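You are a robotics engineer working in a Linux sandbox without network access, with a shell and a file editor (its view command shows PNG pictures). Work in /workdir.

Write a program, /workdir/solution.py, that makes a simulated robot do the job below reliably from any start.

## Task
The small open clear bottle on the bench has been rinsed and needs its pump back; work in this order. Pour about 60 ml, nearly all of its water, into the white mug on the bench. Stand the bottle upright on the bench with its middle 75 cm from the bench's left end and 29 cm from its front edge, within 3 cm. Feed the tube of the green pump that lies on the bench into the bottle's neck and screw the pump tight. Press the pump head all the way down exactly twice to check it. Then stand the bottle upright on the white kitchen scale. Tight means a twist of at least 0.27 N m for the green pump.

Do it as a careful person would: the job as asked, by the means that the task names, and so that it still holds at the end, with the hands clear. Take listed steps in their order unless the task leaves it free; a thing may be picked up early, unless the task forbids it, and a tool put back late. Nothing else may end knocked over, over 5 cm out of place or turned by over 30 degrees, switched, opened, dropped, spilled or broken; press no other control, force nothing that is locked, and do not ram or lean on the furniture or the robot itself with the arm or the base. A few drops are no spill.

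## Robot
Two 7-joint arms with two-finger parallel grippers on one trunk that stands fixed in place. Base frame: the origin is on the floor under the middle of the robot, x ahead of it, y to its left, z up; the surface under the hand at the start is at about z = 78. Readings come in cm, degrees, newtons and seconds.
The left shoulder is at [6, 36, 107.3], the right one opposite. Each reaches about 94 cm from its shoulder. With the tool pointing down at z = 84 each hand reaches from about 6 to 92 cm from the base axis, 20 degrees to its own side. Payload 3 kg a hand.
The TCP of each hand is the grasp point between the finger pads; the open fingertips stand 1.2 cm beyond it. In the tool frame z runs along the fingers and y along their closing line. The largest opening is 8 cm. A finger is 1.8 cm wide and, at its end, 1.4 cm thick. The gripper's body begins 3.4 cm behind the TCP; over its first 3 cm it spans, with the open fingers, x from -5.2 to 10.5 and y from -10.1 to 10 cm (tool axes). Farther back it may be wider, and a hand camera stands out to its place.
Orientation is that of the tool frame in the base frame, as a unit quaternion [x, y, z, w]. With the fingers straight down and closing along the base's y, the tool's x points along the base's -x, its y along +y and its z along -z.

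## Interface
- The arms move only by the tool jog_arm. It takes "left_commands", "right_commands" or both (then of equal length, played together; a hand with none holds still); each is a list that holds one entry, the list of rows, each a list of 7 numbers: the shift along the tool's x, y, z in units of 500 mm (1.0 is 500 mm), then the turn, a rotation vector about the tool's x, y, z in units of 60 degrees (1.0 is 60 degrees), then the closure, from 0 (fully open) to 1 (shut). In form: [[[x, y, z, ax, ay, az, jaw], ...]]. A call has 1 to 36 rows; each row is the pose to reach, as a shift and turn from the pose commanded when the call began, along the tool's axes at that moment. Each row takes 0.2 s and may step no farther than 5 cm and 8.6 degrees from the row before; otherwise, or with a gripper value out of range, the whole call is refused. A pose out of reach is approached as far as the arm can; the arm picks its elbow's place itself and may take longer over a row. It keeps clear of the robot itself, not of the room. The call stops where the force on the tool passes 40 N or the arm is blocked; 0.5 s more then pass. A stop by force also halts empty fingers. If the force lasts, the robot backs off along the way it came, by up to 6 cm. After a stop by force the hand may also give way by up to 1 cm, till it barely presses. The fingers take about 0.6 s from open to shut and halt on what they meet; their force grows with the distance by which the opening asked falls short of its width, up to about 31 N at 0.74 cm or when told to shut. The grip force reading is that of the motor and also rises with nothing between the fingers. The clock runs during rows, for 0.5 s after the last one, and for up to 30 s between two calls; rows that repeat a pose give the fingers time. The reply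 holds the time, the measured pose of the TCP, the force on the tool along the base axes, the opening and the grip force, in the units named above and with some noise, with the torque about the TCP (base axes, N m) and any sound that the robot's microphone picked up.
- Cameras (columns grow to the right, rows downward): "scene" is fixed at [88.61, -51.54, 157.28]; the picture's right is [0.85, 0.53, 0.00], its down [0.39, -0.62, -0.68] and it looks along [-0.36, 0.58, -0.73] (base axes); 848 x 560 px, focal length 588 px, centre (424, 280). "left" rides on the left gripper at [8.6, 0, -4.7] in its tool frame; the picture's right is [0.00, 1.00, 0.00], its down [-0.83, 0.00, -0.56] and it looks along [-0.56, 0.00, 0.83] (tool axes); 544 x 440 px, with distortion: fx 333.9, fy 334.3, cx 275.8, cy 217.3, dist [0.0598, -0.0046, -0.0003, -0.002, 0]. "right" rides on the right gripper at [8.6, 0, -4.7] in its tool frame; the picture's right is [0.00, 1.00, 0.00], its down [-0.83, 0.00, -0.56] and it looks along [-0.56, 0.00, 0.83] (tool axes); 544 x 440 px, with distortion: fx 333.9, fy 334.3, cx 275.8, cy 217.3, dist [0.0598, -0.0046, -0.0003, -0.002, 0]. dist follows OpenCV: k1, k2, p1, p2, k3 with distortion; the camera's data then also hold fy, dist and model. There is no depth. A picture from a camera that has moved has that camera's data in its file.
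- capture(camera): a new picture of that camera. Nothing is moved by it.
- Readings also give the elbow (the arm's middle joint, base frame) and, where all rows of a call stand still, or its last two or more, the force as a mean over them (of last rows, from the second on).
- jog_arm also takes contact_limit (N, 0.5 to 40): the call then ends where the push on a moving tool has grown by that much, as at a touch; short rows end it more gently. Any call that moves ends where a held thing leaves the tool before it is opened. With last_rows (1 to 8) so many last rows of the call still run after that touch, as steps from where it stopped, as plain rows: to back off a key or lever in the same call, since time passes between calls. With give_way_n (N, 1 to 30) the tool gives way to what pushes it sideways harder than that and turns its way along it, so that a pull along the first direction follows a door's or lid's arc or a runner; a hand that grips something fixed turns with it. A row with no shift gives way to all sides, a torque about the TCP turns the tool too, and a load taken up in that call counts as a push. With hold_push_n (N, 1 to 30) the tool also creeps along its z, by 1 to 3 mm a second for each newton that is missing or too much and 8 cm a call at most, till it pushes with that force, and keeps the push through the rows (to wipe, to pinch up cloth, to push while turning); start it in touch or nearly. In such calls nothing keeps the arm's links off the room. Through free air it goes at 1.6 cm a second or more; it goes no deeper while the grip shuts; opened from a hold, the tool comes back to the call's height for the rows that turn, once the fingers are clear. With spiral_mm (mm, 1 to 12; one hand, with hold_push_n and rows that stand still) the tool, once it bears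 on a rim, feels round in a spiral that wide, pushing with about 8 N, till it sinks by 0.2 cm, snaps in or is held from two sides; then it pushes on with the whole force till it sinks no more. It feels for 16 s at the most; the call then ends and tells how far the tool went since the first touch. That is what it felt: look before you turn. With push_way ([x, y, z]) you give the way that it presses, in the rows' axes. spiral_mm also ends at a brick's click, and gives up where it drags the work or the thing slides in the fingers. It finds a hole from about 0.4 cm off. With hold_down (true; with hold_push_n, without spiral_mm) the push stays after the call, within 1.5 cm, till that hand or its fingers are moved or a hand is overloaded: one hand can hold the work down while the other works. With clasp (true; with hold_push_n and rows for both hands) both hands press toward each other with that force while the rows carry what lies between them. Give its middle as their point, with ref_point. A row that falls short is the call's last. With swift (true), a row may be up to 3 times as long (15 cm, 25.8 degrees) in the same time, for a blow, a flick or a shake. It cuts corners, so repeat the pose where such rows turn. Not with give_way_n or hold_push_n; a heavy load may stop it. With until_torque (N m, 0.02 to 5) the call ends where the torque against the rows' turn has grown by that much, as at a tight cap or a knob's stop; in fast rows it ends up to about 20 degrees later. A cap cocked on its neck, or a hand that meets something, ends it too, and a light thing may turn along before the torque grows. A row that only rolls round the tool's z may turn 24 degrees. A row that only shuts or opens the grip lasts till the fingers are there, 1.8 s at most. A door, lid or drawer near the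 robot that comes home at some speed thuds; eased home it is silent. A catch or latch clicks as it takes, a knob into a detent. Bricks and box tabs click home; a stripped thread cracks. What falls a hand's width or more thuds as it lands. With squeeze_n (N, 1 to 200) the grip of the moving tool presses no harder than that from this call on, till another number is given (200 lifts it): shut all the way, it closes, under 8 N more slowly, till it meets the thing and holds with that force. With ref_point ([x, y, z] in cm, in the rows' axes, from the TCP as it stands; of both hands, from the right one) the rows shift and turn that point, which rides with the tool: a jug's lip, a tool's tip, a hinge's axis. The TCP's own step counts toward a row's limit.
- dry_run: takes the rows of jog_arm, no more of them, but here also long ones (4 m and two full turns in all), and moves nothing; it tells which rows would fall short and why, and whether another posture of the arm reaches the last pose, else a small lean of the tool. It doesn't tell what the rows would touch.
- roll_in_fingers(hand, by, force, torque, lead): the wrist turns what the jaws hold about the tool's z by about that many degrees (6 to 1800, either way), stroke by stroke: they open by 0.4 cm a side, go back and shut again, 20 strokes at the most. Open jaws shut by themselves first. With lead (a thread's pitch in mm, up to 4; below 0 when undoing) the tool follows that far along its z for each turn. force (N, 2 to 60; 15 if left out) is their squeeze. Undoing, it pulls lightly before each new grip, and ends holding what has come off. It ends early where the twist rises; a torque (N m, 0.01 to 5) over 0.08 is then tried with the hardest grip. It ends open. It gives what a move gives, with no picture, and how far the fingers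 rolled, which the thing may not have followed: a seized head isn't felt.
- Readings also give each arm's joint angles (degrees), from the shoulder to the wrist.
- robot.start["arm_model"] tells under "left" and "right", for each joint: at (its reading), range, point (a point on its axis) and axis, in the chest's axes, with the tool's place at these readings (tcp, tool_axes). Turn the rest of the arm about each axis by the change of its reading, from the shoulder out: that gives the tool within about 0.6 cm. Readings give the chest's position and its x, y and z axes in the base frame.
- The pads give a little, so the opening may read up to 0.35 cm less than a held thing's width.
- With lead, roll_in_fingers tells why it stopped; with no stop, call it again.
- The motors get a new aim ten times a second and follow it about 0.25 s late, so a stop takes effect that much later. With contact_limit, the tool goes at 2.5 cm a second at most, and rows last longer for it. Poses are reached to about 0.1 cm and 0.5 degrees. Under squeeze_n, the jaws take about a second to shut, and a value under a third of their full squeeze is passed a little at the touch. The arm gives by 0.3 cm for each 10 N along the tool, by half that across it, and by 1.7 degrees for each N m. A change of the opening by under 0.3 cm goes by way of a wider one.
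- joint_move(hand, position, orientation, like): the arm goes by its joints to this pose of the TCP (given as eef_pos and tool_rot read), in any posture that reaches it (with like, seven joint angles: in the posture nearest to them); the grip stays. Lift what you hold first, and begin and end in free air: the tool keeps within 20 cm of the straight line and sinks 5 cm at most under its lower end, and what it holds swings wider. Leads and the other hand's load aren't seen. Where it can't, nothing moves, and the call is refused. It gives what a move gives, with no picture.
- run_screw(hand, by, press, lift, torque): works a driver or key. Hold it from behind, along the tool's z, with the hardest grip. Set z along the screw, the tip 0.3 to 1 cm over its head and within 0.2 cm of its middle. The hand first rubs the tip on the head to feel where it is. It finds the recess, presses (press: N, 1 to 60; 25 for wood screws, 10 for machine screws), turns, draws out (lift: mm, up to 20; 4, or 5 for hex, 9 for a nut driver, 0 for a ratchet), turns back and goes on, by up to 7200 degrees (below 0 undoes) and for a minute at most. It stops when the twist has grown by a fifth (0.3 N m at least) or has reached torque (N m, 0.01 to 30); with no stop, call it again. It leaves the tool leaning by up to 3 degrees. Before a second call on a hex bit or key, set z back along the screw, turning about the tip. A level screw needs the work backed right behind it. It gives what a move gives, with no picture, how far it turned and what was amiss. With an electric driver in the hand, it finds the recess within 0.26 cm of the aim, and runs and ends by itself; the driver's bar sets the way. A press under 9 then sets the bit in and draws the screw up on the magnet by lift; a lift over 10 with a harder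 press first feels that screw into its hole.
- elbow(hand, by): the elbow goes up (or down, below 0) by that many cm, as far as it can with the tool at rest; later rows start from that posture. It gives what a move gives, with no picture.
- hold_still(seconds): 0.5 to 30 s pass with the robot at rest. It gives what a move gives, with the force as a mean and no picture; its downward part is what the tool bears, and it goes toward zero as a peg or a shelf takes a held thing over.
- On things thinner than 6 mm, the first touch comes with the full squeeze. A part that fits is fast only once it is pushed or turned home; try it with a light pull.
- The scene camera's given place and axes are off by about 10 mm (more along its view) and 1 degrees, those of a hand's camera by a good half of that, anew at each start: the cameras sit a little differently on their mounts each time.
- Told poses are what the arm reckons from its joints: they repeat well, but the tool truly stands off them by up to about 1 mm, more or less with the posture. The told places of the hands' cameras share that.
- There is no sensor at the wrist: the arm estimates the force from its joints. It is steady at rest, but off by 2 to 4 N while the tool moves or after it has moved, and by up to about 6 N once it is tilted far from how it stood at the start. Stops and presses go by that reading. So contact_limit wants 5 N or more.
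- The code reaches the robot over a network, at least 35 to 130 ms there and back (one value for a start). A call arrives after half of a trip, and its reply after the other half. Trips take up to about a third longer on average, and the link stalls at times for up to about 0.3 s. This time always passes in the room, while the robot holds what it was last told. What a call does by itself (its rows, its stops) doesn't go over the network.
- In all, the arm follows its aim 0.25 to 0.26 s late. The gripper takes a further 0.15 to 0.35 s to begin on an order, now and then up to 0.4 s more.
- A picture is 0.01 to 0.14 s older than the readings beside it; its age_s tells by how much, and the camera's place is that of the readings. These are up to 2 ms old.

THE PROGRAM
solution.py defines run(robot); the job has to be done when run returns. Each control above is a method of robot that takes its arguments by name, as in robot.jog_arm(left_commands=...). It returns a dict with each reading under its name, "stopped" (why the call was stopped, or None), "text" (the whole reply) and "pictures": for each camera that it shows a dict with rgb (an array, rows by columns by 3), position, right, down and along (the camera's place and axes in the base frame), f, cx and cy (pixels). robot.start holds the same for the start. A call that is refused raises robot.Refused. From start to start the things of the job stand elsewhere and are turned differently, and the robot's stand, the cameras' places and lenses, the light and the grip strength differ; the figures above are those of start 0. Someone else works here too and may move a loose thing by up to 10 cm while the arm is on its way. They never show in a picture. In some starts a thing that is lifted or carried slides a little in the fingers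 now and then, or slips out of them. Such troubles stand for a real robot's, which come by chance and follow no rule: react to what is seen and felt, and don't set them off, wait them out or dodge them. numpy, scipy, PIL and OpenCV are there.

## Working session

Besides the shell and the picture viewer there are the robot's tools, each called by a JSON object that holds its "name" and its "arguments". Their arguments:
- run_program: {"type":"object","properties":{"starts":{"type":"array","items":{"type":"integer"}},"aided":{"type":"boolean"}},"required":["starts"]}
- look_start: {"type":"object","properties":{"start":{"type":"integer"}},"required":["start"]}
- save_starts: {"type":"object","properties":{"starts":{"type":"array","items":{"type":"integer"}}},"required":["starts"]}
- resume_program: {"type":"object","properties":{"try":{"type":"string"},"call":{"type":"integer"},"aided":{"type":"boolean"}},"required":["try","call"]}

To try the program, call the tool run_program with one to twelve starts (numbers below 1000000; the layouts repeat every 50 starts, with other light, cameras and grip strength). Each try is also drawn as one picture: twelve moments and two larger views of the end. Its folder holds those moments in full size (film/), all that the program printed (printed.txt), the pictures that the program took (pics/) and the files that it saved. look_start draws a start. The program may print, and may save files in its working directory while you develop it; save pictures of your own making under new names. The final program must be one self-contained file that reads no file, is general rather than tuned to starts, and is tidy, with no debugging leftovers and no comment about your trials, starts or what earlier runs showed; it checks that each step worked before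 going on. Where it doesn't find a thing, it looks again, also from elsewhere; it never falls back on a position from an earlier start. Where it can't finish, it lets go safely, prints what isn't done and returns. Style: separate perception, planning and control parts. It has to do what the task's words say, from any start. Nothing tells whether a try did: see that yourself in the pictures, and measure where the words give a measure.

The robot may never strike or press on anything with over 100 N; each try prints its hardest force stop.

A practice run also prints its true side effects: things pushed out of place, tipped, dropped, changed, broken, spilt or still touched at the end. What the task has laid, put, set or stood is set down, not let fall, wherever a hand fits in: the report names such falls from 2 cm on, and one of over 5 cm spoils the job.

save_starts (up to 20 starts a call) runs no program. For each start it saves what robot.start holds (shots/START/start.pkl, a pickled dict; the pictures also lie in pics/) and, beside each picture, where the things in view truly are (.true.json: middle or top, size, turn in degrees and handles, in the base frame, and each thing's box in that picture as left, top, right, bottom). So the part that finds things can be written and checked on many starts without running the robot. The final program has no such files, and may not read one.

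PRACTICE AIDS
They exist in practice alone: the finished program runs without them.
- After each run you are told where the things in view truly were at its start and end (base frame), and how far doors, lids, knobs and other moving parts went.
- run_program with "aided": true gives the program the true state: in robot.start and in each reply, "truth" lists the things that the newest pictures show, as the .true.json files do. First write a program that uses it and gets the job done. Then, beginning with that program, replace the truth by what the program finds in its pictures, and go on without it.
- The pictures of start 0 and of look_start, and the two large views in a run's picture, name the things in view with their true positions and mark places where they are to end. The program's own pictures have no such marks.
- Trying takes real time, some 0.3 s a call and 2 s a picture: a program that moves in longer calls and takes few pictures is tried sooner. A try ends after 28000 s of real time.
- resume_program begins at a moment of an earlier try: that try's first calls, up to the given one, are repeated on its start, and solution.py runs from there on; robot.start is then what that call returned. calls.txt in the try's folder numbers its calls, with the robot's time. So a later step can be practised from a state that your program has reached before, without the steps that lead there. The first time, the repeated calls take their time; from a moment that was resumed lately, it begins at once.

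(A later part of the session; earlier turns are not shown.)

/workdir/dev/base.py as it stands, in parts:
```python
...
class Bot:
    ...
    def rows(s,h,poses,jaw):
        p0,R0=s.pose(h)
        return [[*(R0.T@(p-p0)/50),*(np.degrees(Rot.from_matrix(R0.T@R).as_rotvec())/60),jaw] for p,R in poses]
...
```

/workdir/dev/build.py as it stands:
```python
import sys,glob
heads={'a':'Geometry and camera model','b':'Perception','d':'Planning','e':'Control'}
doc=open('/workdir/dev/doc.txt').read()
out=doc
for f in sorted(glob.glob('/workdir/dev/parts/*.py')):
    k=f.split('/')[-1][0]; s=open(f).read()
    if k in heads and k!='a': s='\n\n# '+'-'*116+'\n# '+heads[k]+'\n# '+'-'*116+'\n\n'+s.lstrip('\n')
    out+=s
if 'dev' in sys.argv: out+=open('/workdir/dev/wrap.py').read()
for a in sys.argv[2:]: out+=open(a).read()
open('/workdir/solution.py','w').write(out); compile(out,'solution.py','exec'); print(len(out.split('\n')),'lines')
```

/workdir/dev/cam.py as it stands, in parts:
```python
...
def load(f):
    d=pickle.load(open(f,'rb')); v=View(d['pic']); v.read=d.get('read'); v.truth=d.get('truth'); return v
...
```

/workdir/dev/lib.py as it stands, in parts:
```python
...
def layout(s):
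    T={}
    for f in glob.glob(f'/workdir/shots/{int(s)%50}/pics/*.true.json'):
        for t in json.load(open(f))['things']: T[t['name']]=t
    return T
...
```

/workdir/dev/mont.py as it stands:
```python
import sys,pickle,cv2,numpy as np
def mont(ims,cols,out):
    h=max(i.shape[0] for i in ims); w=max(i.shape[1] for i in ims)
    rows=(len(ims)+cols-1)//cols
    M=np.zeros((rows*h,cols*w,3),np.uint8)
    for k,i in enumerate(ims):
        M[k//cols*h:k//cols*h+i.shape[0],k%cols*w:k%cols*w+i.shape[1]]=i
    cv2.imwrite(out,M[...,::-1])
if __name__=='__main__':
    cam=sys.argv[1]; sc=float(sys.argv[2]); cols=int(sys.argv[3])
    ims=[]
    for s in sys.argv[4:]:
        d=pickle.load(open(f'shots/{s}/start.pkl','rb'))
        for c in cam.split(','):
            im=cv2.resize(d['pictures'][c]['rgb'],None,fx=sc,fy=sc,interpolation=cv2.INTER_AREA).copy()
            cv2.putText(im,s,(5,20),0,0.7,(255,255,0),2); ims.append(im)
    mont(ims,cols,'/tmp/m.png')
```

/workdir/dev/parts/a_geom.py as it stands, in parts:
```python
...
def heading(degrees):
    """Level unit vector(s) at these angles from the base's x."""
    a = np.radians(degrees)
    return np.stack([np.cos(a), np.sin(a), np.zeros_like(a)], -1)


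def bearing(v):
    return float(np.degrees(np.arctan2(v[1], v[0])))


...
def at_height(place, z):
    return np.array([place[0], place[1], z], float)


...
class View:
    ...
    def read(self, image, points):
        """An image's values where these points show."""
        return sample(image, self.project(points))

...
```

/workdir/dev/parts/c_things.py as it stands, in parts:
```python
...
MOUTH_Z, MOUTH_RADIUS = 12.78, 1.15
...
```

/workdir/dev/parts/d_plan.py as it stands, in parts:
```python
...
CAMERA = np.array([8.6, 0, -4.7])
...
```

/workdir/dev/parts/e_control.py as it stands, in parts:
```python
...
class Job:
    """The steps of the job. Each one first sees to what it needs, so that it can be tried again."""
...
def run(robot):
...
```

```bash
cd /workdir; cat > dev/fake.py <<'E'
exec(open('/workdir/dev/lib.py').read())
import traceback
s=int(sys.argv[1]); T=layout(s); B=np.array(T['bench']['top']); GOAL=B+[-22,5,0]
W=dict(bottle=at_height(T['clear bottle']['centre'],78),mug=(np.array(T['mug']['centre'])-1.9*heading(T['mug']['yaw']))[:2],pump=np.array([B[0]-28.87,B[1]-10,180,112.]),scale=np.array([B[0]-10,B[1]+28,0.]),turn=0)
class R:
    class Refused(Exception): pass
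    def __init__(r):
        r.start=pickle.load(open(f'shots/{s}/start.pkl','rb')); r.st=dict(r.start); r.t=0; r.n=0; r.hold={}
    def pose(r,h): return np.array(r.st[h+'_eef_pos']),Rotation.from_quat(r.st[h+'_tool_rot']).as_matrix()
    def jog_arm(r,**k):
        h='left' if 'left_commands' in k else 'right'; rows=np.array(k[h+'_commands'][0]); assert len(rows)<=36
        d=np.diff(np.vstack([np.zeros(7),rows]),axis=0); assert np.linalg.norm(d[:,:3],axis=1).max()*50<5 and np.linalg.norm(d[:,3:6],axis=1).max()*60<8.6,d
        p,A=r.pose(h); q=p+A@rows[-1,:3]*50; A2=A@Rotation.from_rotvec(rows[-1,3:6]*60,degrees=True).as_matrix(); stop=None
        f=sys._getframe(2).f_back.f_code.co_name; g=sys._getframe(2).f_code.co_name
        if 'contact_limit' in k:
            floor={'set_down':q[2]+1,'feed_tube':90.9,'press_twice':95.45 if k['contact_limit']<10 else 94.35}.get(f,0)
            if q[2]<floor: q[2]=floor; stop='force'
            r.st['right_contact_force']=[0,0,k['contact_limit']+(5 if k['contact_limit']>10 else 0)]
        if 'until_torque' in k:
            W['turn']+=75
            if W['turn']>540: r.st['right_ft_torque']=[0,0,.5]; r.st['left_ft_torque']=[0,0,-.5]; stop='torque'
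        jaw=rows[-1,6]
        if jaw<1: r.st['right_ft_torque']=r.st['left_ft_torque']=[0,0,0]; r.st[h+'_opening']=8*(1-jaw); r.hold.pop(h,None)
        elif r.st[h+'_opening']>4:
            r.st[h+'_opening']={'take_bottle':3.9,'press_twice':0}.get(g,2.78)
            if g=='take_bottle': r.hold[h]=A.T@(W['bottle']+MOUTH_Z*Z-p)
        if h in r.hold: W['bottle']=q+A2@r.hold[h]-MOUTH_Z*Z
        r.st[h+'_eef_pos']=q; r.st[h+'_tool_rot']=Rotation.from_matrix(A2).as_quat(); r.t+=len(rows)*.2+.6; r.n+=1
        if len(sys.argv)>2: print(f,g,h,len(rows),q-at_height(GOAL,0),'%.0f %.0f'%(bearing(np.cross(Z,A2[:,1])),np.degrees(np.arctan2(-A2[2,2],A2[2,0]))),jaw)
        return dict(r.st,stopped=stop)
    def dry_run(r,**k): return dict(text='every row is in reach')
    def hold_still(r,seconds): r.t+=seconds; return dict(r.st)
    def capture(r,camera):
        p,A=r.pose(camera); r.looks=getattr(r,'looks',0)+1
        return dict(pictures={camera:dict(r.start['pictures'][camera],position=p+A@CAMERA,right=A@[0,1,0],down=A@[-.83,0,-.56],along=A@[-.56,0,.83])})
find_mount=lambda s:(np.zeros(4),1)
find_bench_corner=lambda v:(GOAL+[-29,75,0],0)
find_bottle=lambda v,n,r,a:(a(np.zeros((2,2))),(W['bottle'].copy(),1))[1]; fit_bottle=find_capped_bottle=lambda v,n,r:(W['bottle'].round(3),1)
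find_mug=lambda v,n,r,a,s=0:(a(np.zeros((2,2))),(W['mug'],1))[1]; find_scale=lambda v,n,r,s=0:(W['scale'].copy(),1); find_pump=lambda *a:(W['pump'],1)
find_mouth=lambda v,e,a,s:(e,1); find_collar=lambda v,e,a:(e,1); find_held_pump=lambda v,t,e:(np.array([.05,.25,15,0]),1)
_lg=Job.let_go
def lg(self):
    if sys.exc_info()[1]: traceback.print_exc(); sys.exit()
    _lg(self)
Job.let_go=lg
r=R(); t=time.time(); run(r); print(r.t,r.n,r.looks,time.time()-t)
E
python dev/fake.py 0 v | awk 'NR<=200' | cut -c1-110
```

```text
park move right 4 [-11. -37. 118.] 180 90 0.0
find_goal move left 6 [-11.2   50.   121.46] 180 58 0.0
survey move left 9 [  1.97  14.   121.11] 180 74 0.0
park move left 8 [-11.  47. 118.] 180 90 0.0
look_down_on move right 14 [ -9.22   1.79 104.22] -85 63 0.0
look_down_on move right 5 [-8.59 15.64 99.29] -52 56 0.0
take_bottle move right 9 [-14.7   14.78  86.  ] -17 8 0.0
take_bottle move right 6 [-6.09 12.19 84.5 ] -17 8 0.0
pour take_bottle right 1 [-6.09 12.19 84.5 ] -17 8 1.0
lift_bottle move right 8 [-6.09 12.19 96.  ] -17 8 1.0
pour move right 10 [14.88 -8.69 98.98] -13 23 1.0
pour move right 9 [21.21 -8.85 94.47] 8 42 1.0
pour move right 7 [ 22.21 -10.34  93.59] 38 65 1.0
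pour move right 32 [25.21 -9.96 94.32] 129 145 1.0
pour move right 21 [14.88 -8.69 98.98] -13 23 1.0
hover move right 10 [-0.26  0.14 86.5 ] -29 8 1.0
set_down feel right 12 [-0.26  0.14 84.5 ] -29 8 1.0
stand_on_bench release_bottle right 1 [-0.26  0.14 84.5 ] -29 8 0.0
release_bottle move right 13 [-2.    4.03 99.29] -64 56 0.0
look_down_on move right 16 [ -6.86 -11.64 102.77] -160 71 0.0
look_down_on move right 3 [ -7.9  -15.   102.51] -180 74 0.0
take_pump move right 5 [ -9.87 -15.    92.65] -180 104 0.0
take_pump move right 3 [ -6.87 -15.    83.65] -180 104 0.3
take_pump feel right 8 [ -6.87 -15.    79.65] -180 104 0.3
feed_tube take_pump right 1 [ -6.87 -15.    79.65] -180 104 1.0
take_pump move right 4 [ -6.87 -15.    83.65] -180 104 1.0
take_pump move right 21 [ -3. -23. 104.] 90 51 1.0
take_pump move right 6 [ -3. -23. 104.] 70 14 1.0
look_down_on move left 13 [ 0.39  4.48 99.29] -95 56 0.0
take_bottle move left 10 [-4.65  8.05 85.7 ] -60 0 0.0
take_bottle move left 6 [-0.15  0.26 84.2 ] -60 0 0.0
hold_bottle take_bottle left 1 [-0.15  0.26 84.2 ] -60 0 1.0
feed_tube move right 8 [  0.15  -0.21 104.2 ] 125 15 1.0
feed_tube move right 1 [  0.15  -0.21 103.4 ] 125 15 1.0
feed_tube feel right 17 [ 0.15 -0.21 95.  ] 125 15 1.0
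feed_tube feel right 12 [ 0.15 -0.21 92.2 ] 125 15 1.0
feed_tube feel right 14 [ 0.15 -0.21 90.9 ] 125 15 1.0
run screw_tight right 15 [-0.16 -0.2  90.83] 50 15 1.0
run screw_tight right 1 [-0.16 -0.2  90.83] 50 15 0.42
screw_tight move right 11 [ 0.15 -0.2  90.31] 125 14 0.42
run screw_tight right 1 [ 0.15 -0.2  90.31] 125 14 1.0
run screw_tight right 15 [-0.16 -0.19 90.24] 50 14 1.0
run screw_tight right 1 [-0.16 -0.19 90.24] 50 14 0.42
screw_tight move right 11 [ 0.14 -0.2  90.31] 125 14 0.42
run screw_tight right 1 [ 0.14 -0.2  90.31] 125 14 1.0
run screw_tight right 15 [-0.16 -0.19 90.24] 50 14 1.0
run screw_tight right 1 [-0.16 -0.19 90.24] 50 14 0.42
screw_tight move right 11 [ 0.15 -0.2  90.31] 125 14 0.42
run screw_tight right 1 [ 0.15 -0.2  90.31] 125 14 1.0
run screw_tight right 15 [-0.16 -0.19 90.24] 50 14 1.0
run screw_tight right 1 [-0.16 -0.19 90.24] 50 14 0.42
screw_tight move right 11 [ 0.14 -0.2  90.31] 125 14 0.42
run screw_tight right 1 [ 0.14 -0.2  90.31] 125 14 1.0
run screw_tight right 15 [-0.16 -0.19 90.24] 50 14 1.0
run screw_tight right 1 [-0.16 -0.19 90.24] 50 14 0.42
screw_tight move right 11 [ 0.14 -0.2  90.31] 125 14 0.42
run screw_tight right 1 [ 0.14 -0.2  90.31] 125 14 1.0
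run screw_tight right 15 [-0.16 -0.19 90.24] 50 14 1.0
run screw_tight right 1 [-0.16 -0.19 90.24] 50 14 0.42
screw_tight move right 11 [ 0.14 -0.2  90.31] 125 14 0.42
run screw_tight right 1 [ 0.14 -0.2  90.31] 125 14 1.0
run screw_tight right 15 [-0.16 -0.19 90.24] 50 14 1.0
run screw_tight right 1 [-0.16 -0.19 90.24] 50 14 0.42
screw_tight move right 11 [ 0.14 -0.2  90.31] 125 14 0.42
run screw_tight right 1 [ 0.14 -0.2  90.31] 125 14 1.0
run screw_tight right 15 [-0.16 -0.19 90.24] 50 14 1.0
run screw_tight right 1 [-0.16 -0.19 90.24] 50 14 0.42
screw_tight move right 8 [ 0.07 -0.24 90.38] 105 14 0.42
press_twice move right 18 [ -0.     0.   104.46] 140 90 0.42
run press_twice right 1 [ -0.     0.   104.46] 140 90 1.0
press_twice move right 2 [-0.    0.   96.46] 140 90 1.0
press_twice feel right 12 [-0.    0.   95.45] 140 90 1.0
press_twice feel right 17 [-0.    0.   94.35] 140 90 1.0
press_twice move right 6 [-0.    0.   97.46] 140 90 1.0
press_twice move right 1 [-0.    0.   96.46] 140 90 1.0
press_twice feel right 13 [-0.    0.   95.45] 140 90 1.0
press_twice feel right 17 [-0.    0.   94.35] 140 90 1.0
press_twice move right 6 [-0.    0.   97.46] 140 90 1.0
press_twice move right 1 [-0.    0.   96.46] 140 90 1.0
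press_twice move right 2 [ -0.     0.   104.46] 140 90 1.0
stand_on_scale move right 14 [  9.62   1.08 113.34] -124 92 1.0
stand_on_scale move right 2 [ 11.     1.23 114.6 ] -110 92 1.0
lift_bottle move left 8 [-0.15  0.26 96.  ] -60 0 1.0
hover move left 12 [13.65 23.26 88.  ] -60 0 1.0
set_down feel left 13 [13.65 23.26 86.  ] -60 0 1.0
stand_on_scale park right 1 [ 11.     1.23 114.6 ] -110 92 0.0
park move right 11 [-11. -37. 118.] 180 90 0.0
stand_on_scale release_bottle left 1 [13.65 23.26 86.  ] -60 0 0.0
release_bottle move left 14 [ 14.19  27.48 101.09] -95 56 0.0
park move left 14 [-11.  47. 118.] 180 90 0.0
Done.
239.3000000000003 90 45 0.7134137153625488
```

```bash
cd /workdir; python dev/build.py dev
```

```text
1381 lines
```

{"name": "run_program", "arguments": {"starts": [50,51,60], "aided": true}}

```text
start 50: the program ran to its end; ended at 788 s after 637 calls; force stops 0; side effects: none; picture: runs/010_start50/film.png
truly, at the start (base frame, cm): clear bottle middle [55.2, 7.1, 84.4], turned -89.0 degrees; mug middle [87.0, -10.4, 82.7], turned -81.0 degrees; bench top [83.0, -10.0, 78.0], turned -90.0 degrees; green pump head middle [51.0, -19.5, 79.2], slid to -0.0 (shut 0.0, open 1.1); kitchen scale pan top [74.8, 18.0, 79.8], turned -90.0 degrees; green pump middle [59.5, -20.0, 79.4], turned -90.0 degrees; kitchen scale tare button middle [64.4, 12.5, 79.9], slid to -0.0 (shut 0.0, open 0.2); kitchen scale middle [73.0, 18.0, 78.9], turned -90.0 degrees; small funnel middle [83.0, -29.0, 81.6], turned -90.0 degrees
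truly, at the end (base frame, cm): clear bottle middle [60.3, -4.4, 84.4], turned -98.0 degrees; mug middle [87.0, -10.4, 82.7], turned -81.0 degrees; bench top [83.0, -10.0, 78.0], turned -90.0 degrees; green pump head middle [52.0, -18.1, 79.5], slid to -0.0 (shut 0.0, open 1.1); kitchen scale pan top [74.8, 18.0, 79.8], turned -90.0 degrees
truly, parts that move: green pump head slides from 0 (shut) to 11 (open) mm: -0 at the start, -0 to -0 on the way, -0 at the end; kitchen scale tare button slides from 0 (shut) to 2 (open) mm: -0 at the start, -0 to -0 on the way, -0 at the end
Could not feed the pump's tube into the neck: the tube does not go into the neck
Could not feed the pump's tube into the neck: the tube does not go into the neck
Could not feed the pump's tube into the neck: the tube does not go into the neck
Could not feed the pump's tube into the neck: the tube does not go into the neck
Could not feed the pump's tube into the neck: the tube does not go into the neck
Not done: feed the pump's tube into the neck; screw the pump tight; press the pump twice; stand the bottle on the scale
t 787.5 calls 637 looks 186

start 51: the program ran to its end; ended at 148 s after 106 calls; force stops 0; side effects: none; picture: runs/010_start51/film.png
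truly, at the start (base frame, cm): clear bottle middle [54.7, 16.9, 84.4], turned -17.0 degrees; mug middle [79.6, 3.0, 82.7], turned -3.0 degrees; bench top [83.0, 0.0, 78.0], turned -90.0 degrees; green pump head middle [51.0, -9.5, 79.2], slid to -0.0 (shut 0.0, open 1.1); kitchen scale pan top [74.8, 28.0, 79.8], turned -90.0 degrees; green pump middle [59.5, -10.0, 79.4], turned -90.0 degrees; small funnel middle [83.0, -19.0, 81.6], turned -90.0 degrees; kitchen scale tare button middle [64.4, 22.5, 79.9], slid to -0.0 (shut 0.0, open 0.2); lid middle [102.0, -24.0, 99.0], turned -85.0 degrees
truly, at the end (base frame, cm): clear bottle middle [60.3, 4.5, 84.4], turned -24.0 degrees; mug middle [79.6, 3.0, 82.7], turned -3.0 degrees; bench top [83.0, 0.0, 78.0], turned -90.0 degrees; green pump head middle [51.0, -9.5, 79.2], slid to -0.0 (shut 0.0, open 1.1); kitchen scale pan top [74.8, 28.0, 79.8], turned -90.0 degrees
truly, parts that move: green pump head slides from 0 (shut) to 11 (open) mm: -0 at the start, -0 to -0 on the way, -0 at the end; kitchen scale tare button slides from 0 (shut) to 2 (open) mm: -0 at the start, -0 to -0 on the way, -0 at the end
Could not feed the pump's tube into the neck: the pump is not between the fingers
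Could not feed the pump's tube into the neck: the pump is not between the fingers
Could not feed the pump's tube into the neck: the pump is not between the fingers
Could not feed the pump's tube into the neck: the pump is not between the fingers
Could not feed the pump's tube into the neck: the pump is not between the fingers
Not done: feed the pump's tube into the neck; screw the pump tight; press the pump twice; stand the bottle on the scale
t 148.5 calls 106 looks 28

start 60: the program ran to its end; ended at 34 s after 14 calls; force stops 0; side effects: none; picture: runs/010_start60/film.png
truly, at the start (base frame, cm): clear bottle middle [66.9, 16.9, 84.4], turned -65.0 degrees; mug middle [82.5, -21.5, 82.7], turned -114.0 degrees; bench top [93.0, 0.0, 78.0], turned -90.0 degrees; green pump head middle [61.0, -9.5, 79.2], slid to -0.0 (shut 0.0, open 1.1); kitchen scale pan top [84.8, 28.0, 79.8], turned -90.0 degrees; green pump middle [69.5, -10.0, 79.4], turned -90.0 degrees; kitchen scale tare button middle [74.4, 22.5, 79.9], slid to -0.0 (shut 0.0, open 0.2); kitchen scale middle [83.0, 28.0, 78.9], turned -90.0 degrees
truly, at the end (base frame, cm): clear bottle middle [66.9, 16.9, 84.4], turned -65.0 degrees; mug middle [82.5, -21.5, 82.7], turned -114.0 degrees; bench top [93.0, 0.0, 78.0], turned -90.0 degrees; green pump head middle [61.0, -9.5, 79.2], slid to -0.0 (shut 0.0, open 1.1); kitchen scale pan top [84.8, 28.0, 79.8], turned -90.0 degrees
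truly, parts that move: green pump head slides from 0 (shut) to 11 (open) mm: -0 at the start, -0 to -0 on the way, -0 at the end; kitchen scale tare button slides from 0 (shut) to 2 (open) mm: -0 at the start, -0 to -0 on the way, -0 at the end
Could not pour the water into the mug: the left arm fell short
Could not pour the water into the mug: the left arm fell short
Could not pour the water into the mug: the left arm fell short
Could not pour the water into the mug: the left arm fell short
Could not pour the water into the mug: the left arm fell short
Not done: pour the water into the mug; stand the bottle on its place; feed the pump's tube into the neck; screw the pump tight; press the pump twice; stand the bottle on the scale
t 33.7 calls 14 looks 1
```

```bash
cd /workdir; cut -c1-260 runs/010_start60/log.txt | head -14; echo; grep -n "take_pump\|find_pump" runs/010_start51/log.txt | head -12 | cut -c1-260; echo; awk '/TROUBLE/{exit} {print}' runs/010_start50/log.txt | cut -c1-230 | head -125
```

```text
      find_mount [-0.1  -0.1   1.29  0.58] 0.38 (0.1s)
      find_mount [0.   0.26 0.72 1.02] 0.43 (0.1s)
1 t2.7 find_goal R 6  [ 50.15 -41.97 118.03] y180 p90 q [  4 -21 -10 124  -4  76  -5] F [1.1, 0.2, 0.4] op 8.0 0.1  
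2 t4.4 find_goal L 5  [ 49.81  44.99 121.43] y-180 p58 q [ -3   1  -6  94  -5 116 -10] F [1.3, -3.1, -0.8] op 8.0 0.1  
4 LOOK find_goal left B[66.9 16.9 84.4] y-65.0 t0 M[ 83.27 -19.76  82.7 ] y-114.0 t0 H[61.  -9.5 79.2] now-0.0
      find_mount [-0.12 -0.1   1.23  0.65] 0.33 (0.1s)
      find_bench_corner [42.02 79.42 78.  ] 0.00 (0.1s)
5 t8.6 pour/survey L 8  [ 68.65  23.11 121.09] y180 p71 q [ 10  45   2  27   2 127  12] F [0.0, -1.7, 0.2] op 8.0 0.1  
!!!!! TROUBLE Missed('the left arm fell short') 
6 t11.8 _let_go2/let_go/put_bottle_back L 6  [ 50.17  41.88 117.96] y180 p90 q [ -2 -21  -4 124  -2  76  -6] F [-0.7, -2.2, 0.5] op 8.0 0.0  
7 t14.4 pour/survey L 8  [ 70.42  21.22 120.78] y-180 p76 q [ 10  42   5  34   0 118  14] F [1.6, -4.6, 0.8] op 8.0 0.0  
!!!!! TROUBLE Missed('the left arm fell short') 
8 t17.6 _let_go2/let_go/put_bottle_back L 7  [ 49.9   42.2  118.09] y180 p90 q [ -3 -21  -4 124  -2  77  -7] F [0.8, 0.6, -0.3] op 8.0 0.1  
9 t20.3 pour/survey L 8  [ 70.41  21.18 120.75] y-180 p76 q [ 10  47   6  25  -1 122  15] F [0.2, -3.2, 1.2] op 8.0 0.2  

13:      find_pump [ 54.12 -10.13 181.04 130.37] 0.87 (0.1s)
61:50 t73.9 feed_tube/take_pump/look_down_on/make_room L 16  [ 51.79  32.74 114.93] y155 p84 q [ -1 -16   7 124  -6  76 -17] F [0.1, 2.2, 1.9] op 7.98 0.0  
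62:51 t75.2 feed_tube/take_pump/look_down_on/make_room L 4  [ 50.04  41.98 118.1 ] y-180 p90 q [-10 -21   2 125   1  76  -8] F [-0.2, -0.3, 1.5] op 7.98 0.1  
63:52 t78.2 feed_tube/take_pump/look_down_on R 8  [ 53.07 -10.22 102.59] y-179 p74 q [ 18   9   8 112   6  74  24] F [-0.9, 0.2, -0.6] op 8.02 0.0  
64:54 LOOK feed_tube/take_pump/look_down_on right B[60.3  4.5 84.4] y-24.0 t0 P[ 59.5 -10.   79.4] y-90.0 t90 M[77.7  3.1 82.7] y-3.0 t0 H[51.  -9.5 79.2] now-0.0
66:      find_pump [ 54.15  -9.87 180.92 112.57] 0.88 (0.1s)
67:55 t81.8 feed_tube/take_pump R 5  [51.14 -9.86 92.59] y-179 p103 q [ 22   5   8 140 -18  24  44] F [0.7, -0.4, 2.6] op 8.02 0.0  
68:57 LOOK feed_tube/take_pump right B[60.3  4.5 84.4] y-24.0 t0 P[ 59.5 -10.   79.4] y-90.0 t90 M[77.7  3.1 82.7] y-3.0 t0 H[51.  -9.5 79.2] now-0.0
70:      find_pump [ 54.17  -9.97 181.01 113.64] 0.90 (0.1s)
71:58 t84.3 feed_tube/take_pump R 3  [54.19 -9.95 83.64] y-179 p104 q [ 25  21   2 134 -30  14  54] F [-1.9, 0.9, 2.4] op 5.59 0.1  
72:60 LOOK feed_tube/take_pump right B[60.3  4.5 84.4] y-24.0 t0 P[ 59.5 -10.   79.4] y-90.0 t90 M[77.7  3.1 82.7] y-3.0 t0 S[73.  28.  78.9] y-90.0 t0 H[51.  -9.5 79.2] now-0.0
73:      find_pump [51.18 -9.55  6.02 61.28] 0.57 (0.1s)

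      find_mount [-0.23 -0.17  1.41 -0.03] 0.35 (0.1s)
      find_mount [-0.32 -0.02  0.48  0.07] 0.48 (0.1s)
1 t1.8 find_goal R 5  [ 49.92 -42.03 117.99] y-180 p90 q [  0 -21  -7 125  -2  76  -6] F [1.9, -1.0, -0.4] op 7.99 0.1  
2 t3.5 find_goal L 6  [ 49.67  44.95 121.53] y-180 p58 q [ -1   1  -8  94  -5 116 -10] F [-0.8, -2.2, 3.3] op 7.99 0.1  
4 LOOK find_goal left B[55.2  7.1 84.4] y-89.0 t0 P[ 59.5 -20.   79.4] y-90.0 t90 M[86.7  -8.52 82.7 ] y-81.0 t0 H[ 51.  -19.5  79.2] now-0.0
      find_mount [-0.22 -0.17  1.38  0.  ] 0.38 (0.1s)
      find_bench_corner [31.67 69.82 78.  ] 0.00 (0.1s)
5 t7.2 pour/survey L 9  [ 62.66   8.88 121.04] y-180 p74 q [ 19  29   6  56   4 111  27] F [-0.1, 0.4, 2.3] op 7.99 0.1  
7 LOOK pour/survey left B[55.2  7.1 84.4] y-89.0 t0 P[ 59.5 -20.   79.4] y-90.0 t90 M[86.7  -8.52 82.7 ] y-81.0 t0 S[73.  18.  78.9] y-90.0 t0 H[ 51.  -19.5  79.2] now-0.0
      find_mount [-0.22 -0.17  1.38  0.  ] 0.37 (0.2s)
      find_scale [72.52 17.87  0.  ] 0.97 (0.3s)
      find_mug [86.37 -8.53] 0.96 (0.8s)
      find_pump [ 53.98 -20.17 181.36 119.29] 0.88 (0.1s)
      find_bottle [ 54.96   6.92 -90.  ] 1.13 (0.1s)
8 t12.0 pour/take_bottle/look_down_on/make_room L 8  [ 50.22  42.04 117.93] y180 p90 q [  2 -21  -9 125  -3  76  -6] F [0.7, -1.8, 2.1] op 7.99 0.1  
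9 t15.4 pour/take_bottle/look_down_on R 14  [ 51.63  -3.29 104.19] y-85 p63 q [ 25  11  20 110 -30  75 -36] F [2.0, -0.3, 2.3] op 7.99 0.1  
10 t16.9 pour/take_bottle/look_down_on R 5  [52.14 10.43 99.3 ] y-52 p56 q [ 35  30  24  92 -45  78 -55] F [1.4, 1.1, -0.1] op 7.99 0.0  
12 LOOK pour/take_bottle/look_down_on right B[55.2  7.1 84.4] y-89.0 t0 P[ 59.5 -20.   79.4] y-90.0 t90 M[86.7  -8.52 82.7 ] y-81.0 t0 S[73.  18.  78.9] y-90.0 t0 H[ 51.  -19.5  79.2] now-0.0
      find_mount [-0.36 -0.01  0.48  0.  ] 0.43 (0.1s)
      find_bottle [ 55.22   6.93 -95.  ] 1.38 (0.2s)
13 dry pour/take_bottle every row is in reach
14 t20.7 pour/take_bottle R 9  [46.26  9.61 86.06] y-17 p8 q [ 55  40  13 113 -98  86 -28] F [0.7, 5.4, 3.4] op 7.99 0.1  
16 LOOK pour/take_bottle right B[55.2  7.1 84.4] y-89.0 t0 P[ 59.5 -20.   79.4] y-90.0 t90 M[86.7  -8.52 82.7 ] y-81.0 t0 S[73.  18.  78.9] y-90.0 t0 H[ 51.  -19.5  79.2] now-0.0
      find_mount [-0.39 -0.03  0.46  0.  ] 0.37 (0.2s)
      fit_bottle [55.52  6.93 70.  ] 0.54
17 t23.9 pour/take_bottle R 6  [55.3   6.96 84.44] y-17 p8 q [  50   44    8  108 -105   79  -29] F [0.9, 4.8, 3.0] op 7.99 0.0  
19 LOOK pour/take_bottle/see_mouth right B[55.2  7.1 84.4] y-89.0 t0 P[ 59.5 -20.   79.4] y-90.0 t90 M[86.7  -8.52 82.7 ] y-81.0 t0 S[73.  18.  78.9] y-90.0 t0 H[ 51.  -19.5  79.2] now-0.0
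      find_mount [-0.4  -0.04  0.44  0.  ] 0.33 (0.3s)
      find_mouth [55.19  7.12 90.74] 0.51 (0.3s)
20 t26.4 pour/take_bottle R 1  [54.89  7.23 84.52] y-17 p8 q [  50   44    8  108 -104   80  -30] F [1.8, 5.1, 1.3] op 7.99 0.1  
21 t28.1 pour/take_bottle R 1 {'squeeze_n': 200} [54.88  7.23 84.5 ] y-17 p8 q [  50   44    8  108 -104   79  -30] F [1.0, 4.9, 3.4] op 4.65 32.4  
23 LOOK pour/take_bottle/follow_mouth/see_mouth right B[55.2  7.2 84.4] y-89.0 t0 P[ 59.5 -20.   79.4] y-90.0 t90 M[86.7  -8.52 82.7 ] y-81.0 t0 S[73.  18.  78.9] y-90.0 t0 H[ 51.  -19.5  79.2] now-0.0
      find_mouth [55.21  7.19 90.76] 0.48 (0.3s)
24 t31.6 pour/lift_bottle R 8  [54.85  7.16 95.95] y-17 p9 q [  49   29    9  114 -100   77  -38] F [2.7, 4.6, 3.6] op 4.65 33.5  
26 LOOK pour/lift_bottle/follow_mouth/see_mouth right B[55.2  7.1 95.9] y-89.0 t0 P[ 59.5 -20.   79.4] y-90.0 t90 M[86.7  -8.52 82.7 ] y-81.0 t0 S[73.  18.  78.9] y-90.0 t0 H[ 51.  -19.5  79.2] now-0.0
      find_mouth [ 55.18   7.11 102.3 ] 0.48 (0.3s)
27 dry pour every row is in reach
28 t35.6 pour R 10  [ 75.57 -13.66  98.92] y-13 p23 q [  26   27   -3  105 -105   42  -71] F [1.8, 4.4, 2.9] op 4.65 32.8  
30 LOOK pour right B[ 75.9 -13.8  98.8] y-84.0 t24 P[ 59.5 -20.   79.4] y-90.0 t90 M[86.7  -8.52 82.7 ] y-81.0 t0 S[73.  18.  78.9] y-90.0 t0 H[ 51.  -19.5  79.2] now-0.0
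      find_mouth [ 78.02 -12.13 104.46] 0.41 (0.3s)
      find_mug [86.72 -8.68] 0.86 (0.1s)
31 t39.4 pour R 9  [ 82.11 -13.91  94.6 ] y8 p42 q [  20   40   -1   88  -91   34 -113] F [2.4, 5.2, 2.4] op 4.65 32.7  
33 LOOK pour right B[ 82.4 -14.   94.4] y-64.0 t50 P[ 59.5 -20.   79.4] y-90.0 t90 M[86.7  -8.52 82.7 ] y-81.0 t0 S[73.  18.  78.9] y-90.0 t0 H[ 51.  -19.5  79.2] now-0.0
      find_mouth [ 85.38 -10.13  98.47] 0.40 (0.3s)
      find_mug [86.72 -8.78] 0.76 (0.0s)
34 t42.7 pour R 7  [ 83.23 -15.56  93.61] y37 p65 q [  16   42    1   86  -85   31 -142] F [1.2, 3.7, 1.5] op 4.65 33.3  
35 t49.6 pour R 32  [ 86.17 -15.16  94.38] y129 p145 q [  23   47   -6   80 -103   36 -174] F [2.0, 5.1, 2.1] op 4.62 32.2  
36 rest pour TL [0.07, -0.15, 0.0] TR [0.06, 0.23, -0.5] FL [-0.3, -2.5, 0.8] FR [2.1, 4.8, 2.7]
37 t56.9 pour R 21  [ 75.89 -13.84  98.98] y-13 p22 q [  26   28   -3  105 -105   42  -71] F [3.0, 5.7, 2.2] op 4.62 32.0  
39 LOOK stand_on_bench/hover/lift_bottle/follow_mouth/see_mouth right B[ 76.2 -13.9  98.8] y-84.0 t25 P[ 59.5 -20.   79.4] y-90.0 t90 M[86.7  -8.52 82.7 ] y-81.0 t0 S[73.  18.  78.9] y-90.0 t0 H[ 51.  -19.5  79.2] now-0.0
      find_mouth [ 78.31 -12.23 104.47] 0.39 (0.3s)
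40 dry stand_on_bench/hover every row is in reach
41 t61.1 stand_on_bench/hover R 11  [60.24 -4.98 86.58] y-29 p8 q [  43   38    4  115 -101   78  -28] F [2.8, 6.0, 1.8] op 4.62 32.1  
43 LOOK stand_on_bench/set_down/follow_mouth/see_mouth right B[60.6 -5.1 86.5] y-100.0 t0 P[ 59.5 -20.   79.4] y-90.0 t90 M[86.7  -8.52 82.7 ] y-81.0 t0 S[73.  18.  78.9] y-90.0 t0 H[ 51.  -19.5  79.2] now-0.0
      find_mouth [60.57 -5.16 92.79] 0.46 (0.3s)
44 t65.3 stand_on_bench/set_down R 13 {'contact_limit': 6} [60.29 -4.91 84.54] y-29 p8 q [  43   40    3  113 -101   78  -27] F [4.4, 4.9, 3.2] op 4.62 32.5  STOP stopped in row 11 (right hand): the force on the tool changed by as
46 LOOK stand_on_bench/set_down/follow_mouth/see_mouth right B[60.6 -5.1 84.4] y-100.0 t0 P[ 59.5 -20.   79.4] y-90.0 t90 M[86.7  -8.52 82.7 ] y-81.0 t0 S[73.  18.  78.9] y-90.0 t0 H[ 51.  -19.5  79.2] now-0.0
      find_mouth [60.59 -5.02 90.79] 0.47 (0.3s)
47 t67.8 stand_on_bench/release_bottle R 1 {'squeeze_n': 200} [60.29 -4.91 84.54] y-29 p8 q [  43   40    3  113 -101   78  -26] F [4.3, 4.7, 4.5] op 7.99 0.1  
48 t71.2 stand_on_bench/release_bottle R 13  [58.63 -0.97 99.31] y-64 p56 q [ 30  25  15  97 -40  75 -56] F [1.4, 0.9, 0.6] op 7.99 0.1  
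50 LOOK stand_on_bench/release_bottle right B[60.6 -5.  84.4] y-100.0 t0 P[ 59.5 -20.   79.4] y-90.0 t90 M[86.7  -8.52 82.7 ] y-81.0 t0 S[73.  18.  78.9] y-90.0 t0 H[ 51.  -19.5  79.2] now-0.0
      find_mount [-0.4  -0.01  0.47 -0.07] 0.35 (0.2s)
      find_bottle [60.66 -5.25 75.  ] 0.92 (0.1s)
51 t76.5 feed_tube/take_pump/look_down_on R 16  [ 53.93 -16.81 102.79] y-159 p72 q [ 18   8   4 112  -3  78   3] F [2.2, 0.2, 0.3] op 7.99 0.2  
52 t77.7 feed_tube/take_pump/look_down_on R 3  [ 52.9  -20.12 102.46] y-179 p74 q [ 15   3   2 120   4  73  14] F [2.5, 0.8, 1.1] op 7.99 0.0  
54 LOOK feed_tube/take_pump/look_down_on right B[60.6 -5.  84.4] y-100.0 t0 P[ 59.5 -20.   79.4] y-90.0 t90 M[86.7  -8.52 82.7 ] y-81.0 t0 H[ 51.  -19.5  79.2] now-0.0
      find_pump [ 54.07 -20.13 181.03 111.51] 0.89 (0.1s)
55 t80.4 feed_tube/take_pump R 5  [ 51.16 -20.23  92.69] y-179 p104 q [ 15  -2   4 150 -13  19  30] F [2.5, 1.2, -0.5] op 7.99 0.1  
57 LOOK feed_tube/take_pump right B[60.6 -5.  84.4] y-100.0 t0 P[ 59.5 -20.   79.4] y-90.0 t90 M[86.7  -8.52 82.7 ] y-81.0 t0 H[ 51.  -19.5  79.2] now-0.0
      find_pump [ 54.14 -20.15 180.1  113.8 ] 0.91 (0.1s)
58 t82.7 feed_tube/take_pump R 3  [ 54.13 -20.22  83.62] y180 p104 q [ 17  17  -2 143 -26   8  41] F [1.1, 2.7, 2.2] op 5.61 0.1  
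60 LOOK feed_tube/take_pump right B[60.6 -5.  84.4] y-100.0 t0 P[ 59.5 -20.   79.4] y-90.0 t90 M[86.7  -8.52 82.7 ] y-81.0 t0 S[73.  18.  78.9] y-90.0 t0 H[ 51.  -19.5  79.2] now-0.0
      find_pump [ 54.24 -20.13 180.53 112.54] 0.93 (0.1s)
61 t86.1 feed_tube/take_pump R 8 {'contact_limit': 8} [ 54.16 -20.11  79.67] y-180 p104 q [ 21  24  -7 141 -30   2  45] F [-0.5, 0.9, 1.1] op 5.61 0.1  
62 t87.4 feed_tube/take_pump R 1 {'squeeze_n': 200} [ 54.16 -20.11  79.67] y-180 p104 q [ 21  24  -7 141 -30   2  45] F [-0.7, 1.1, 1.4] op 2.77 32.7  
63 t88.8 feed_tube/take_pump R 4  [ 54.17 -20.11  83.67] y-180 p104 q [ 17  17  -1 143 -26   8  41] F [-0.1, 0.4, 0.1] op 2.77 32.8  
65 LOOK feed_tube/take_pump/see_pump right B[60.6 -5.  84.4] y-100.0 t0 P[ 59.5 -20.1  83.5] y-91.0 t90 M[86.7  -8.52 82.7 ] y-81.0 t0 S[73.  18.  78.9] y-90.0 t0 H[ 51.  -19.6  83.3] now-0.0
      find_held_pump [ -0.02   0.2   13.96 295.32] 0.90 (0.1s)
66 t94.6 feed_tube/take_pump R 20  [ 57.66 -28.22 103.97] y94 p58 q [  2  -2  -3 128  38  60  63] F [-1.3, 1.4, 0.0] op 2.77 33.4  
67 t96.7 feed_tube/take_pump R 7  [ 57.66 -28.2  104.02] y69 p14 q [ -2   1  -8 138  88  73  43] F [-2.8, 3.5, -0.9] op 2.77 32.8  
68 t99.8 feed_tube/hold_bottle/take_bottle/look_down_on L 13  [60.96 -0.83 99.27] y-95 p56 q [ 18  20  11 109  41  45  85] F [-0.8, 0.5, 0.6] op 7.99 0.1  
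70 LOOK feed_tube/hold_bottle/take_bottle/look_down_on left B[60.6 -5.  84.4] y-100.0 t0 P[ 57.7 -27.9  98.7] y74.0 t0 M[86.7  -8.52 82.7 ] y-81.0 t0 S[73.  18.  78.9] y-90.0 t0 H[ 58.2 -27.9 107.2] now-0.0
      find_mount [-0.22 -0.18  1.38  0.  ] 0.30 (0.2s)
      find_bottle [  60.55   -5.08 -100.  ] 0.84 (0.1s)
71 dry feed_tube/hold_bottle/take_bottle every row is in reach
72 t103.9 feed_tube/hold_bottle/take_bottle L 10  [55.89  3.   85.71] y-60 p0 q [  3  34  18 132 137  72   2] F [-0.1, 4.0, -0.5] op 7.99 0.1  
74 LOOK feed_tube/hold_bottle/take_bottle left B[60.6 -5.  84.4] y-100.0 t0 P[ 57.7 -27.9  98.7] y74.0 t0 M[86.7  -8.52 82.7 ] y-81.0 t0 S[73.  18.  78.9] y-90.0 t0 H[ 58.2 -27.9 107.2] now-0.0
      find_mount [-0.23 -0.18  1.38  0.  ] 0.26 (0.3s)
      fit_bottle [ 60.36  -4.71 -95.  ] 0.53
75 t107.1 feed_tube/hold_bottle/take_bottle L 6  [60.19 -4.48 84.22] y-60 p-0 q [  9  44  20 117 140  65   2] F [-2.2, 3.3, 0.6] op 7.99 0.1  
77 LOOK feed_tube/hold_bottle/take_bottle/see_mouth left B[60.6 -5.  84.4] y-100.0 t0 P[ 57.7 -27.9  98.7] y74.0 t0 M[86.7  -8.52 82.7 ] y-81.0 t0 S[73.  18.  78.9] y-90.0 t0 H[ 58.2 -27.9 107.2] now-0.0
      find_mouth [60.48 -4.82 90.65] 0.43 (0.3s)
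78 t110.6 feed_tube/hold_bottle/take_bottle L 1 {'squeeze_n': 200} [60.2  -4.46 84.23] y-60 p-0 q [  9  44  20 117 141  65   2] F [-1.6, 2.7, 0.9] op 4.16 31.5  
80 LOOK feed_tube/hold_bottle/take_bottle/follow_mouth/see_mouth left B[60.6 -5.1 84.4] y-100.0 t0 P[ 57.7 -27.9  98.7] y74.0 t0 M[86.7  -8.52 82.7 ] y-81.0 t0 S[73.  18.  78.9] y-90.0 t0 H[ 58.2 -27.9 107.2] now-0.0
      find_mouth [60.46 -4.83 90.65] 0.44 (0.3s)
82 LOOK feed_tube/follow_mouth/see_mouth left B[60.6 -5.1 84.4] y-100.0 t0 P[ 57.7 -27.9  98.7] y74.0 t0 M[86.7  -8.52 82.7 ] y-81.0 t0 S[73.  18.  78.9] y-90.0 t0 H[ 58.2 -27.9 107.2] now-0.0
      find_mouth [60.46 -4.83 90.65] 0.44 (0.3s)
84 LOOK feed_tube/follow_mouth/see_mouth left B[60.6 -5.1 84.4] y-100.0 t0 P[ 57.7 -27.9  98.7] y74.0 t0 M[86.7  -8.52 82.7 ] y-81.0 t0 S[73.  18.  78.9] y-90.0 t0 H[ 58.2 -27.9 107.2] now-0.0
      find_mouth [60.46 -4.83 90.65] 0.44 (0.3s)
86 LOOK feed_tube/collar_at/see_pump right B[60.6 -5.1 84.4] y-100.0 t0 P[ 57.7 -27.9  98.7] y74.0 t0 M[86.7  -8.52 82.7 ] y-81.0 t0 S[73.  18.  78.9] y-90.0 t0 H[ 58.2 -27.9 107.2] now-0.0
      find_held_pump [  0.08   0.06  14.32 294.25] 0.84 (0.1s)
87 t118.5 feed_tube R 8  [ 60.49  -4.85 103.9 ] y125 p14 q [  8  34   4  90  63 100  51] F [-3.3, 2.2, -3.1] op 2.77 33.8  
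89 LOOK feed_tube/collar_at/see_pump right B[60.6 -5.1 84.4] y-100.0 t0 P[60.3 -4.7 98.6] y130.0 t0 M[86.7  -8.52 82.7 ] y-81.0 t0 S[73.  18.  78.9] y-90.0 t0 H[ 60.6  -4.2 107.1] now-0.0
      find_held_pump [  0.11   0.05  14.66 295.31] 0.70 (0.1s)
90 t120.4 feed_tube R 1  [ 60.5   -4.83 103.2 ] y125 p14 q [ 8 34  4 90 62 99 51] F [-5.5, 2.2, -0.8] op 2.77 33.7  
92 LOOK feed_tube/collar_at/see_pump right B[60.6 -5.  84.4] y-99.0 t0 P[60.4 -4.6 97.9] y130.0 t1 M[86.7  -8.52 82.7 ] y-81.0 t0 S[73.  18.  78.9] y-90.0 t0 H[ 60.6  -4.1 106.4] now-0.0
      find_held_pump [  0.07   0.05  14.67 294.97] 0.71 (0.1s)
93 t125.6 feed_tube R 17 {'contact_limit': 6} [60.46 -4.91 94.79] y125 p15 q [ 9 42  4 90 61 95 44] F [-3.3, 0.9, -1.1] op 2.77 33.4  
95 LOOK feed_tube/collar_at/see_pump right B[60.6 -5.1 84.4] y-99.0 t0 P[60.3 -4.7 89.4] y130.0 t1 M[86.7  -8.52 82.7 ] y-81.0 t0 S[73.  18.  78.9] y-90.0 t0 H[60.5 -4.2 97.9] now-0.0
      find_held_pump [  0.04   0.06  14.5  294.95] 0.71 (0.1s)
96 t129.6 feed_tube R 11 {'contact_limit': 6} [60.52 -4.9  92.05] y126 p14 q [ 9 45  4 88 61 95 43] F [-1.2, -0.5, 0.1] op 2.77 33.2  
98 LOOK feed_tube left B[60.6 -5.  84.4] y-99.0 t0 P[60.4 -4.8 86.7] y131.0 t0 M[86.7  -8.52 82.7 ] y-81.0 t0 S[73.  18.  78.9] y-90.0 t0 H[60.6 -4.3 95.2] now-0.0
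100 LOOK feed_tube/collar_at/see_pump right B[60.6 -5.  84.4] y-99.0 t0 P[60.4 -4.8 86.7] y131.0 t0 M[86.7  -8.52 82.7 ] y-81.0 t0 S[73.  18.  78.9] y-90.0 t0 H[60.6 -4.3 95.2] now-0.0
      find_held_pump [ -0.01   0.06  14.32 294.96] 0.70 (0.1s)
101 t133.8 feed_tube R 14 {'contact_limit': 6} [60.5  -4.94 91.67] y126 p15 q [ 8 45  4 88 61 95 43] F [-2.8, 0.2, 0.5] op 2.77 32.8  STOP stopped in row 6 (right hand): the force on the tool changed by as much as was asked; the 
102 t135.7 feed_tube R 7  [ 60.49  -4.96 104.52] y126 p14 q [  7  34   6  90  62 100  52] F [-3.1, 2.2, -3.2] op 2.77 32.9  
104 LOOK feed_tube/follow_mouth/see_mouth left B[60.6 -5.  84.4] y-99.0 t0 P[60.3 -4.7 99.1] y130.0 t0 M[86.7  -8.52 82.7 ] y-81.0 t0 S[73.  18.  78.9] y-90.0 t0 H[ 60.6  -4.2 107.6] now-0.0
      find_mouth [60.44 -4.77 90.63] 0.55 (0.3s)
106 LOOK feed_tube/collar_at/see_pump right B[60.6 -5.  84.4] y-99.0 t0 P[60.3 -4.7 99.1] y130.0 t0 M[86.7  -8.52 82.7 ] y-81.0 t0 S[73.  18.  78.9] y-90.0 t0 H[ 60.6  -4.2 107.6] now-0.0
      find_held_pump [  0.1    0.07  14.83 294.72] 0.72 (0.1s)
107 t139.1 feed_tube R 1  [ 60.5   -4.8  104.01] y125 p14 q [ 7 34  6 90 62 99 52] F [-3.4, 1.0, -2.4] op 2.77 32.7  
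109 LOOK feed_tube/collar_at/see_pump right B[60.6 -5.  84.4] y-99.0 t0 P[60.4 -4.6 98.6] y130.0 t0 M[86.7  -8.52 82.7 ] y-81.0 t0 S[73.  18.  78.9] y-90.0 t0 H[ 60.6  -4.1 107.1] now-0.0
      find_held_pump [  0.1    0.04  14.62 294.79] 0.72 (0.1s)
110 t141.1 feed_tube R 1  [ 60.5   -4.85 103.15] y126 p15 q [ 7 35  6 90 62 99 51] F [-1.5, 2.2, -2.1] op 2.77 32.7  
112 LOOK feed_tube/collar_at/see_pump right B[60.6 -5.  84.4] y-99.0 t0 P[60.4 -4.6 97.8] y131.0 t1 M[86.7  -8.52 82.7 ] y-81.0 t0 S[73.  18.  78.9] y-90.0 t0 H[ 60.6  -4.1 106.3] now-0.0
```

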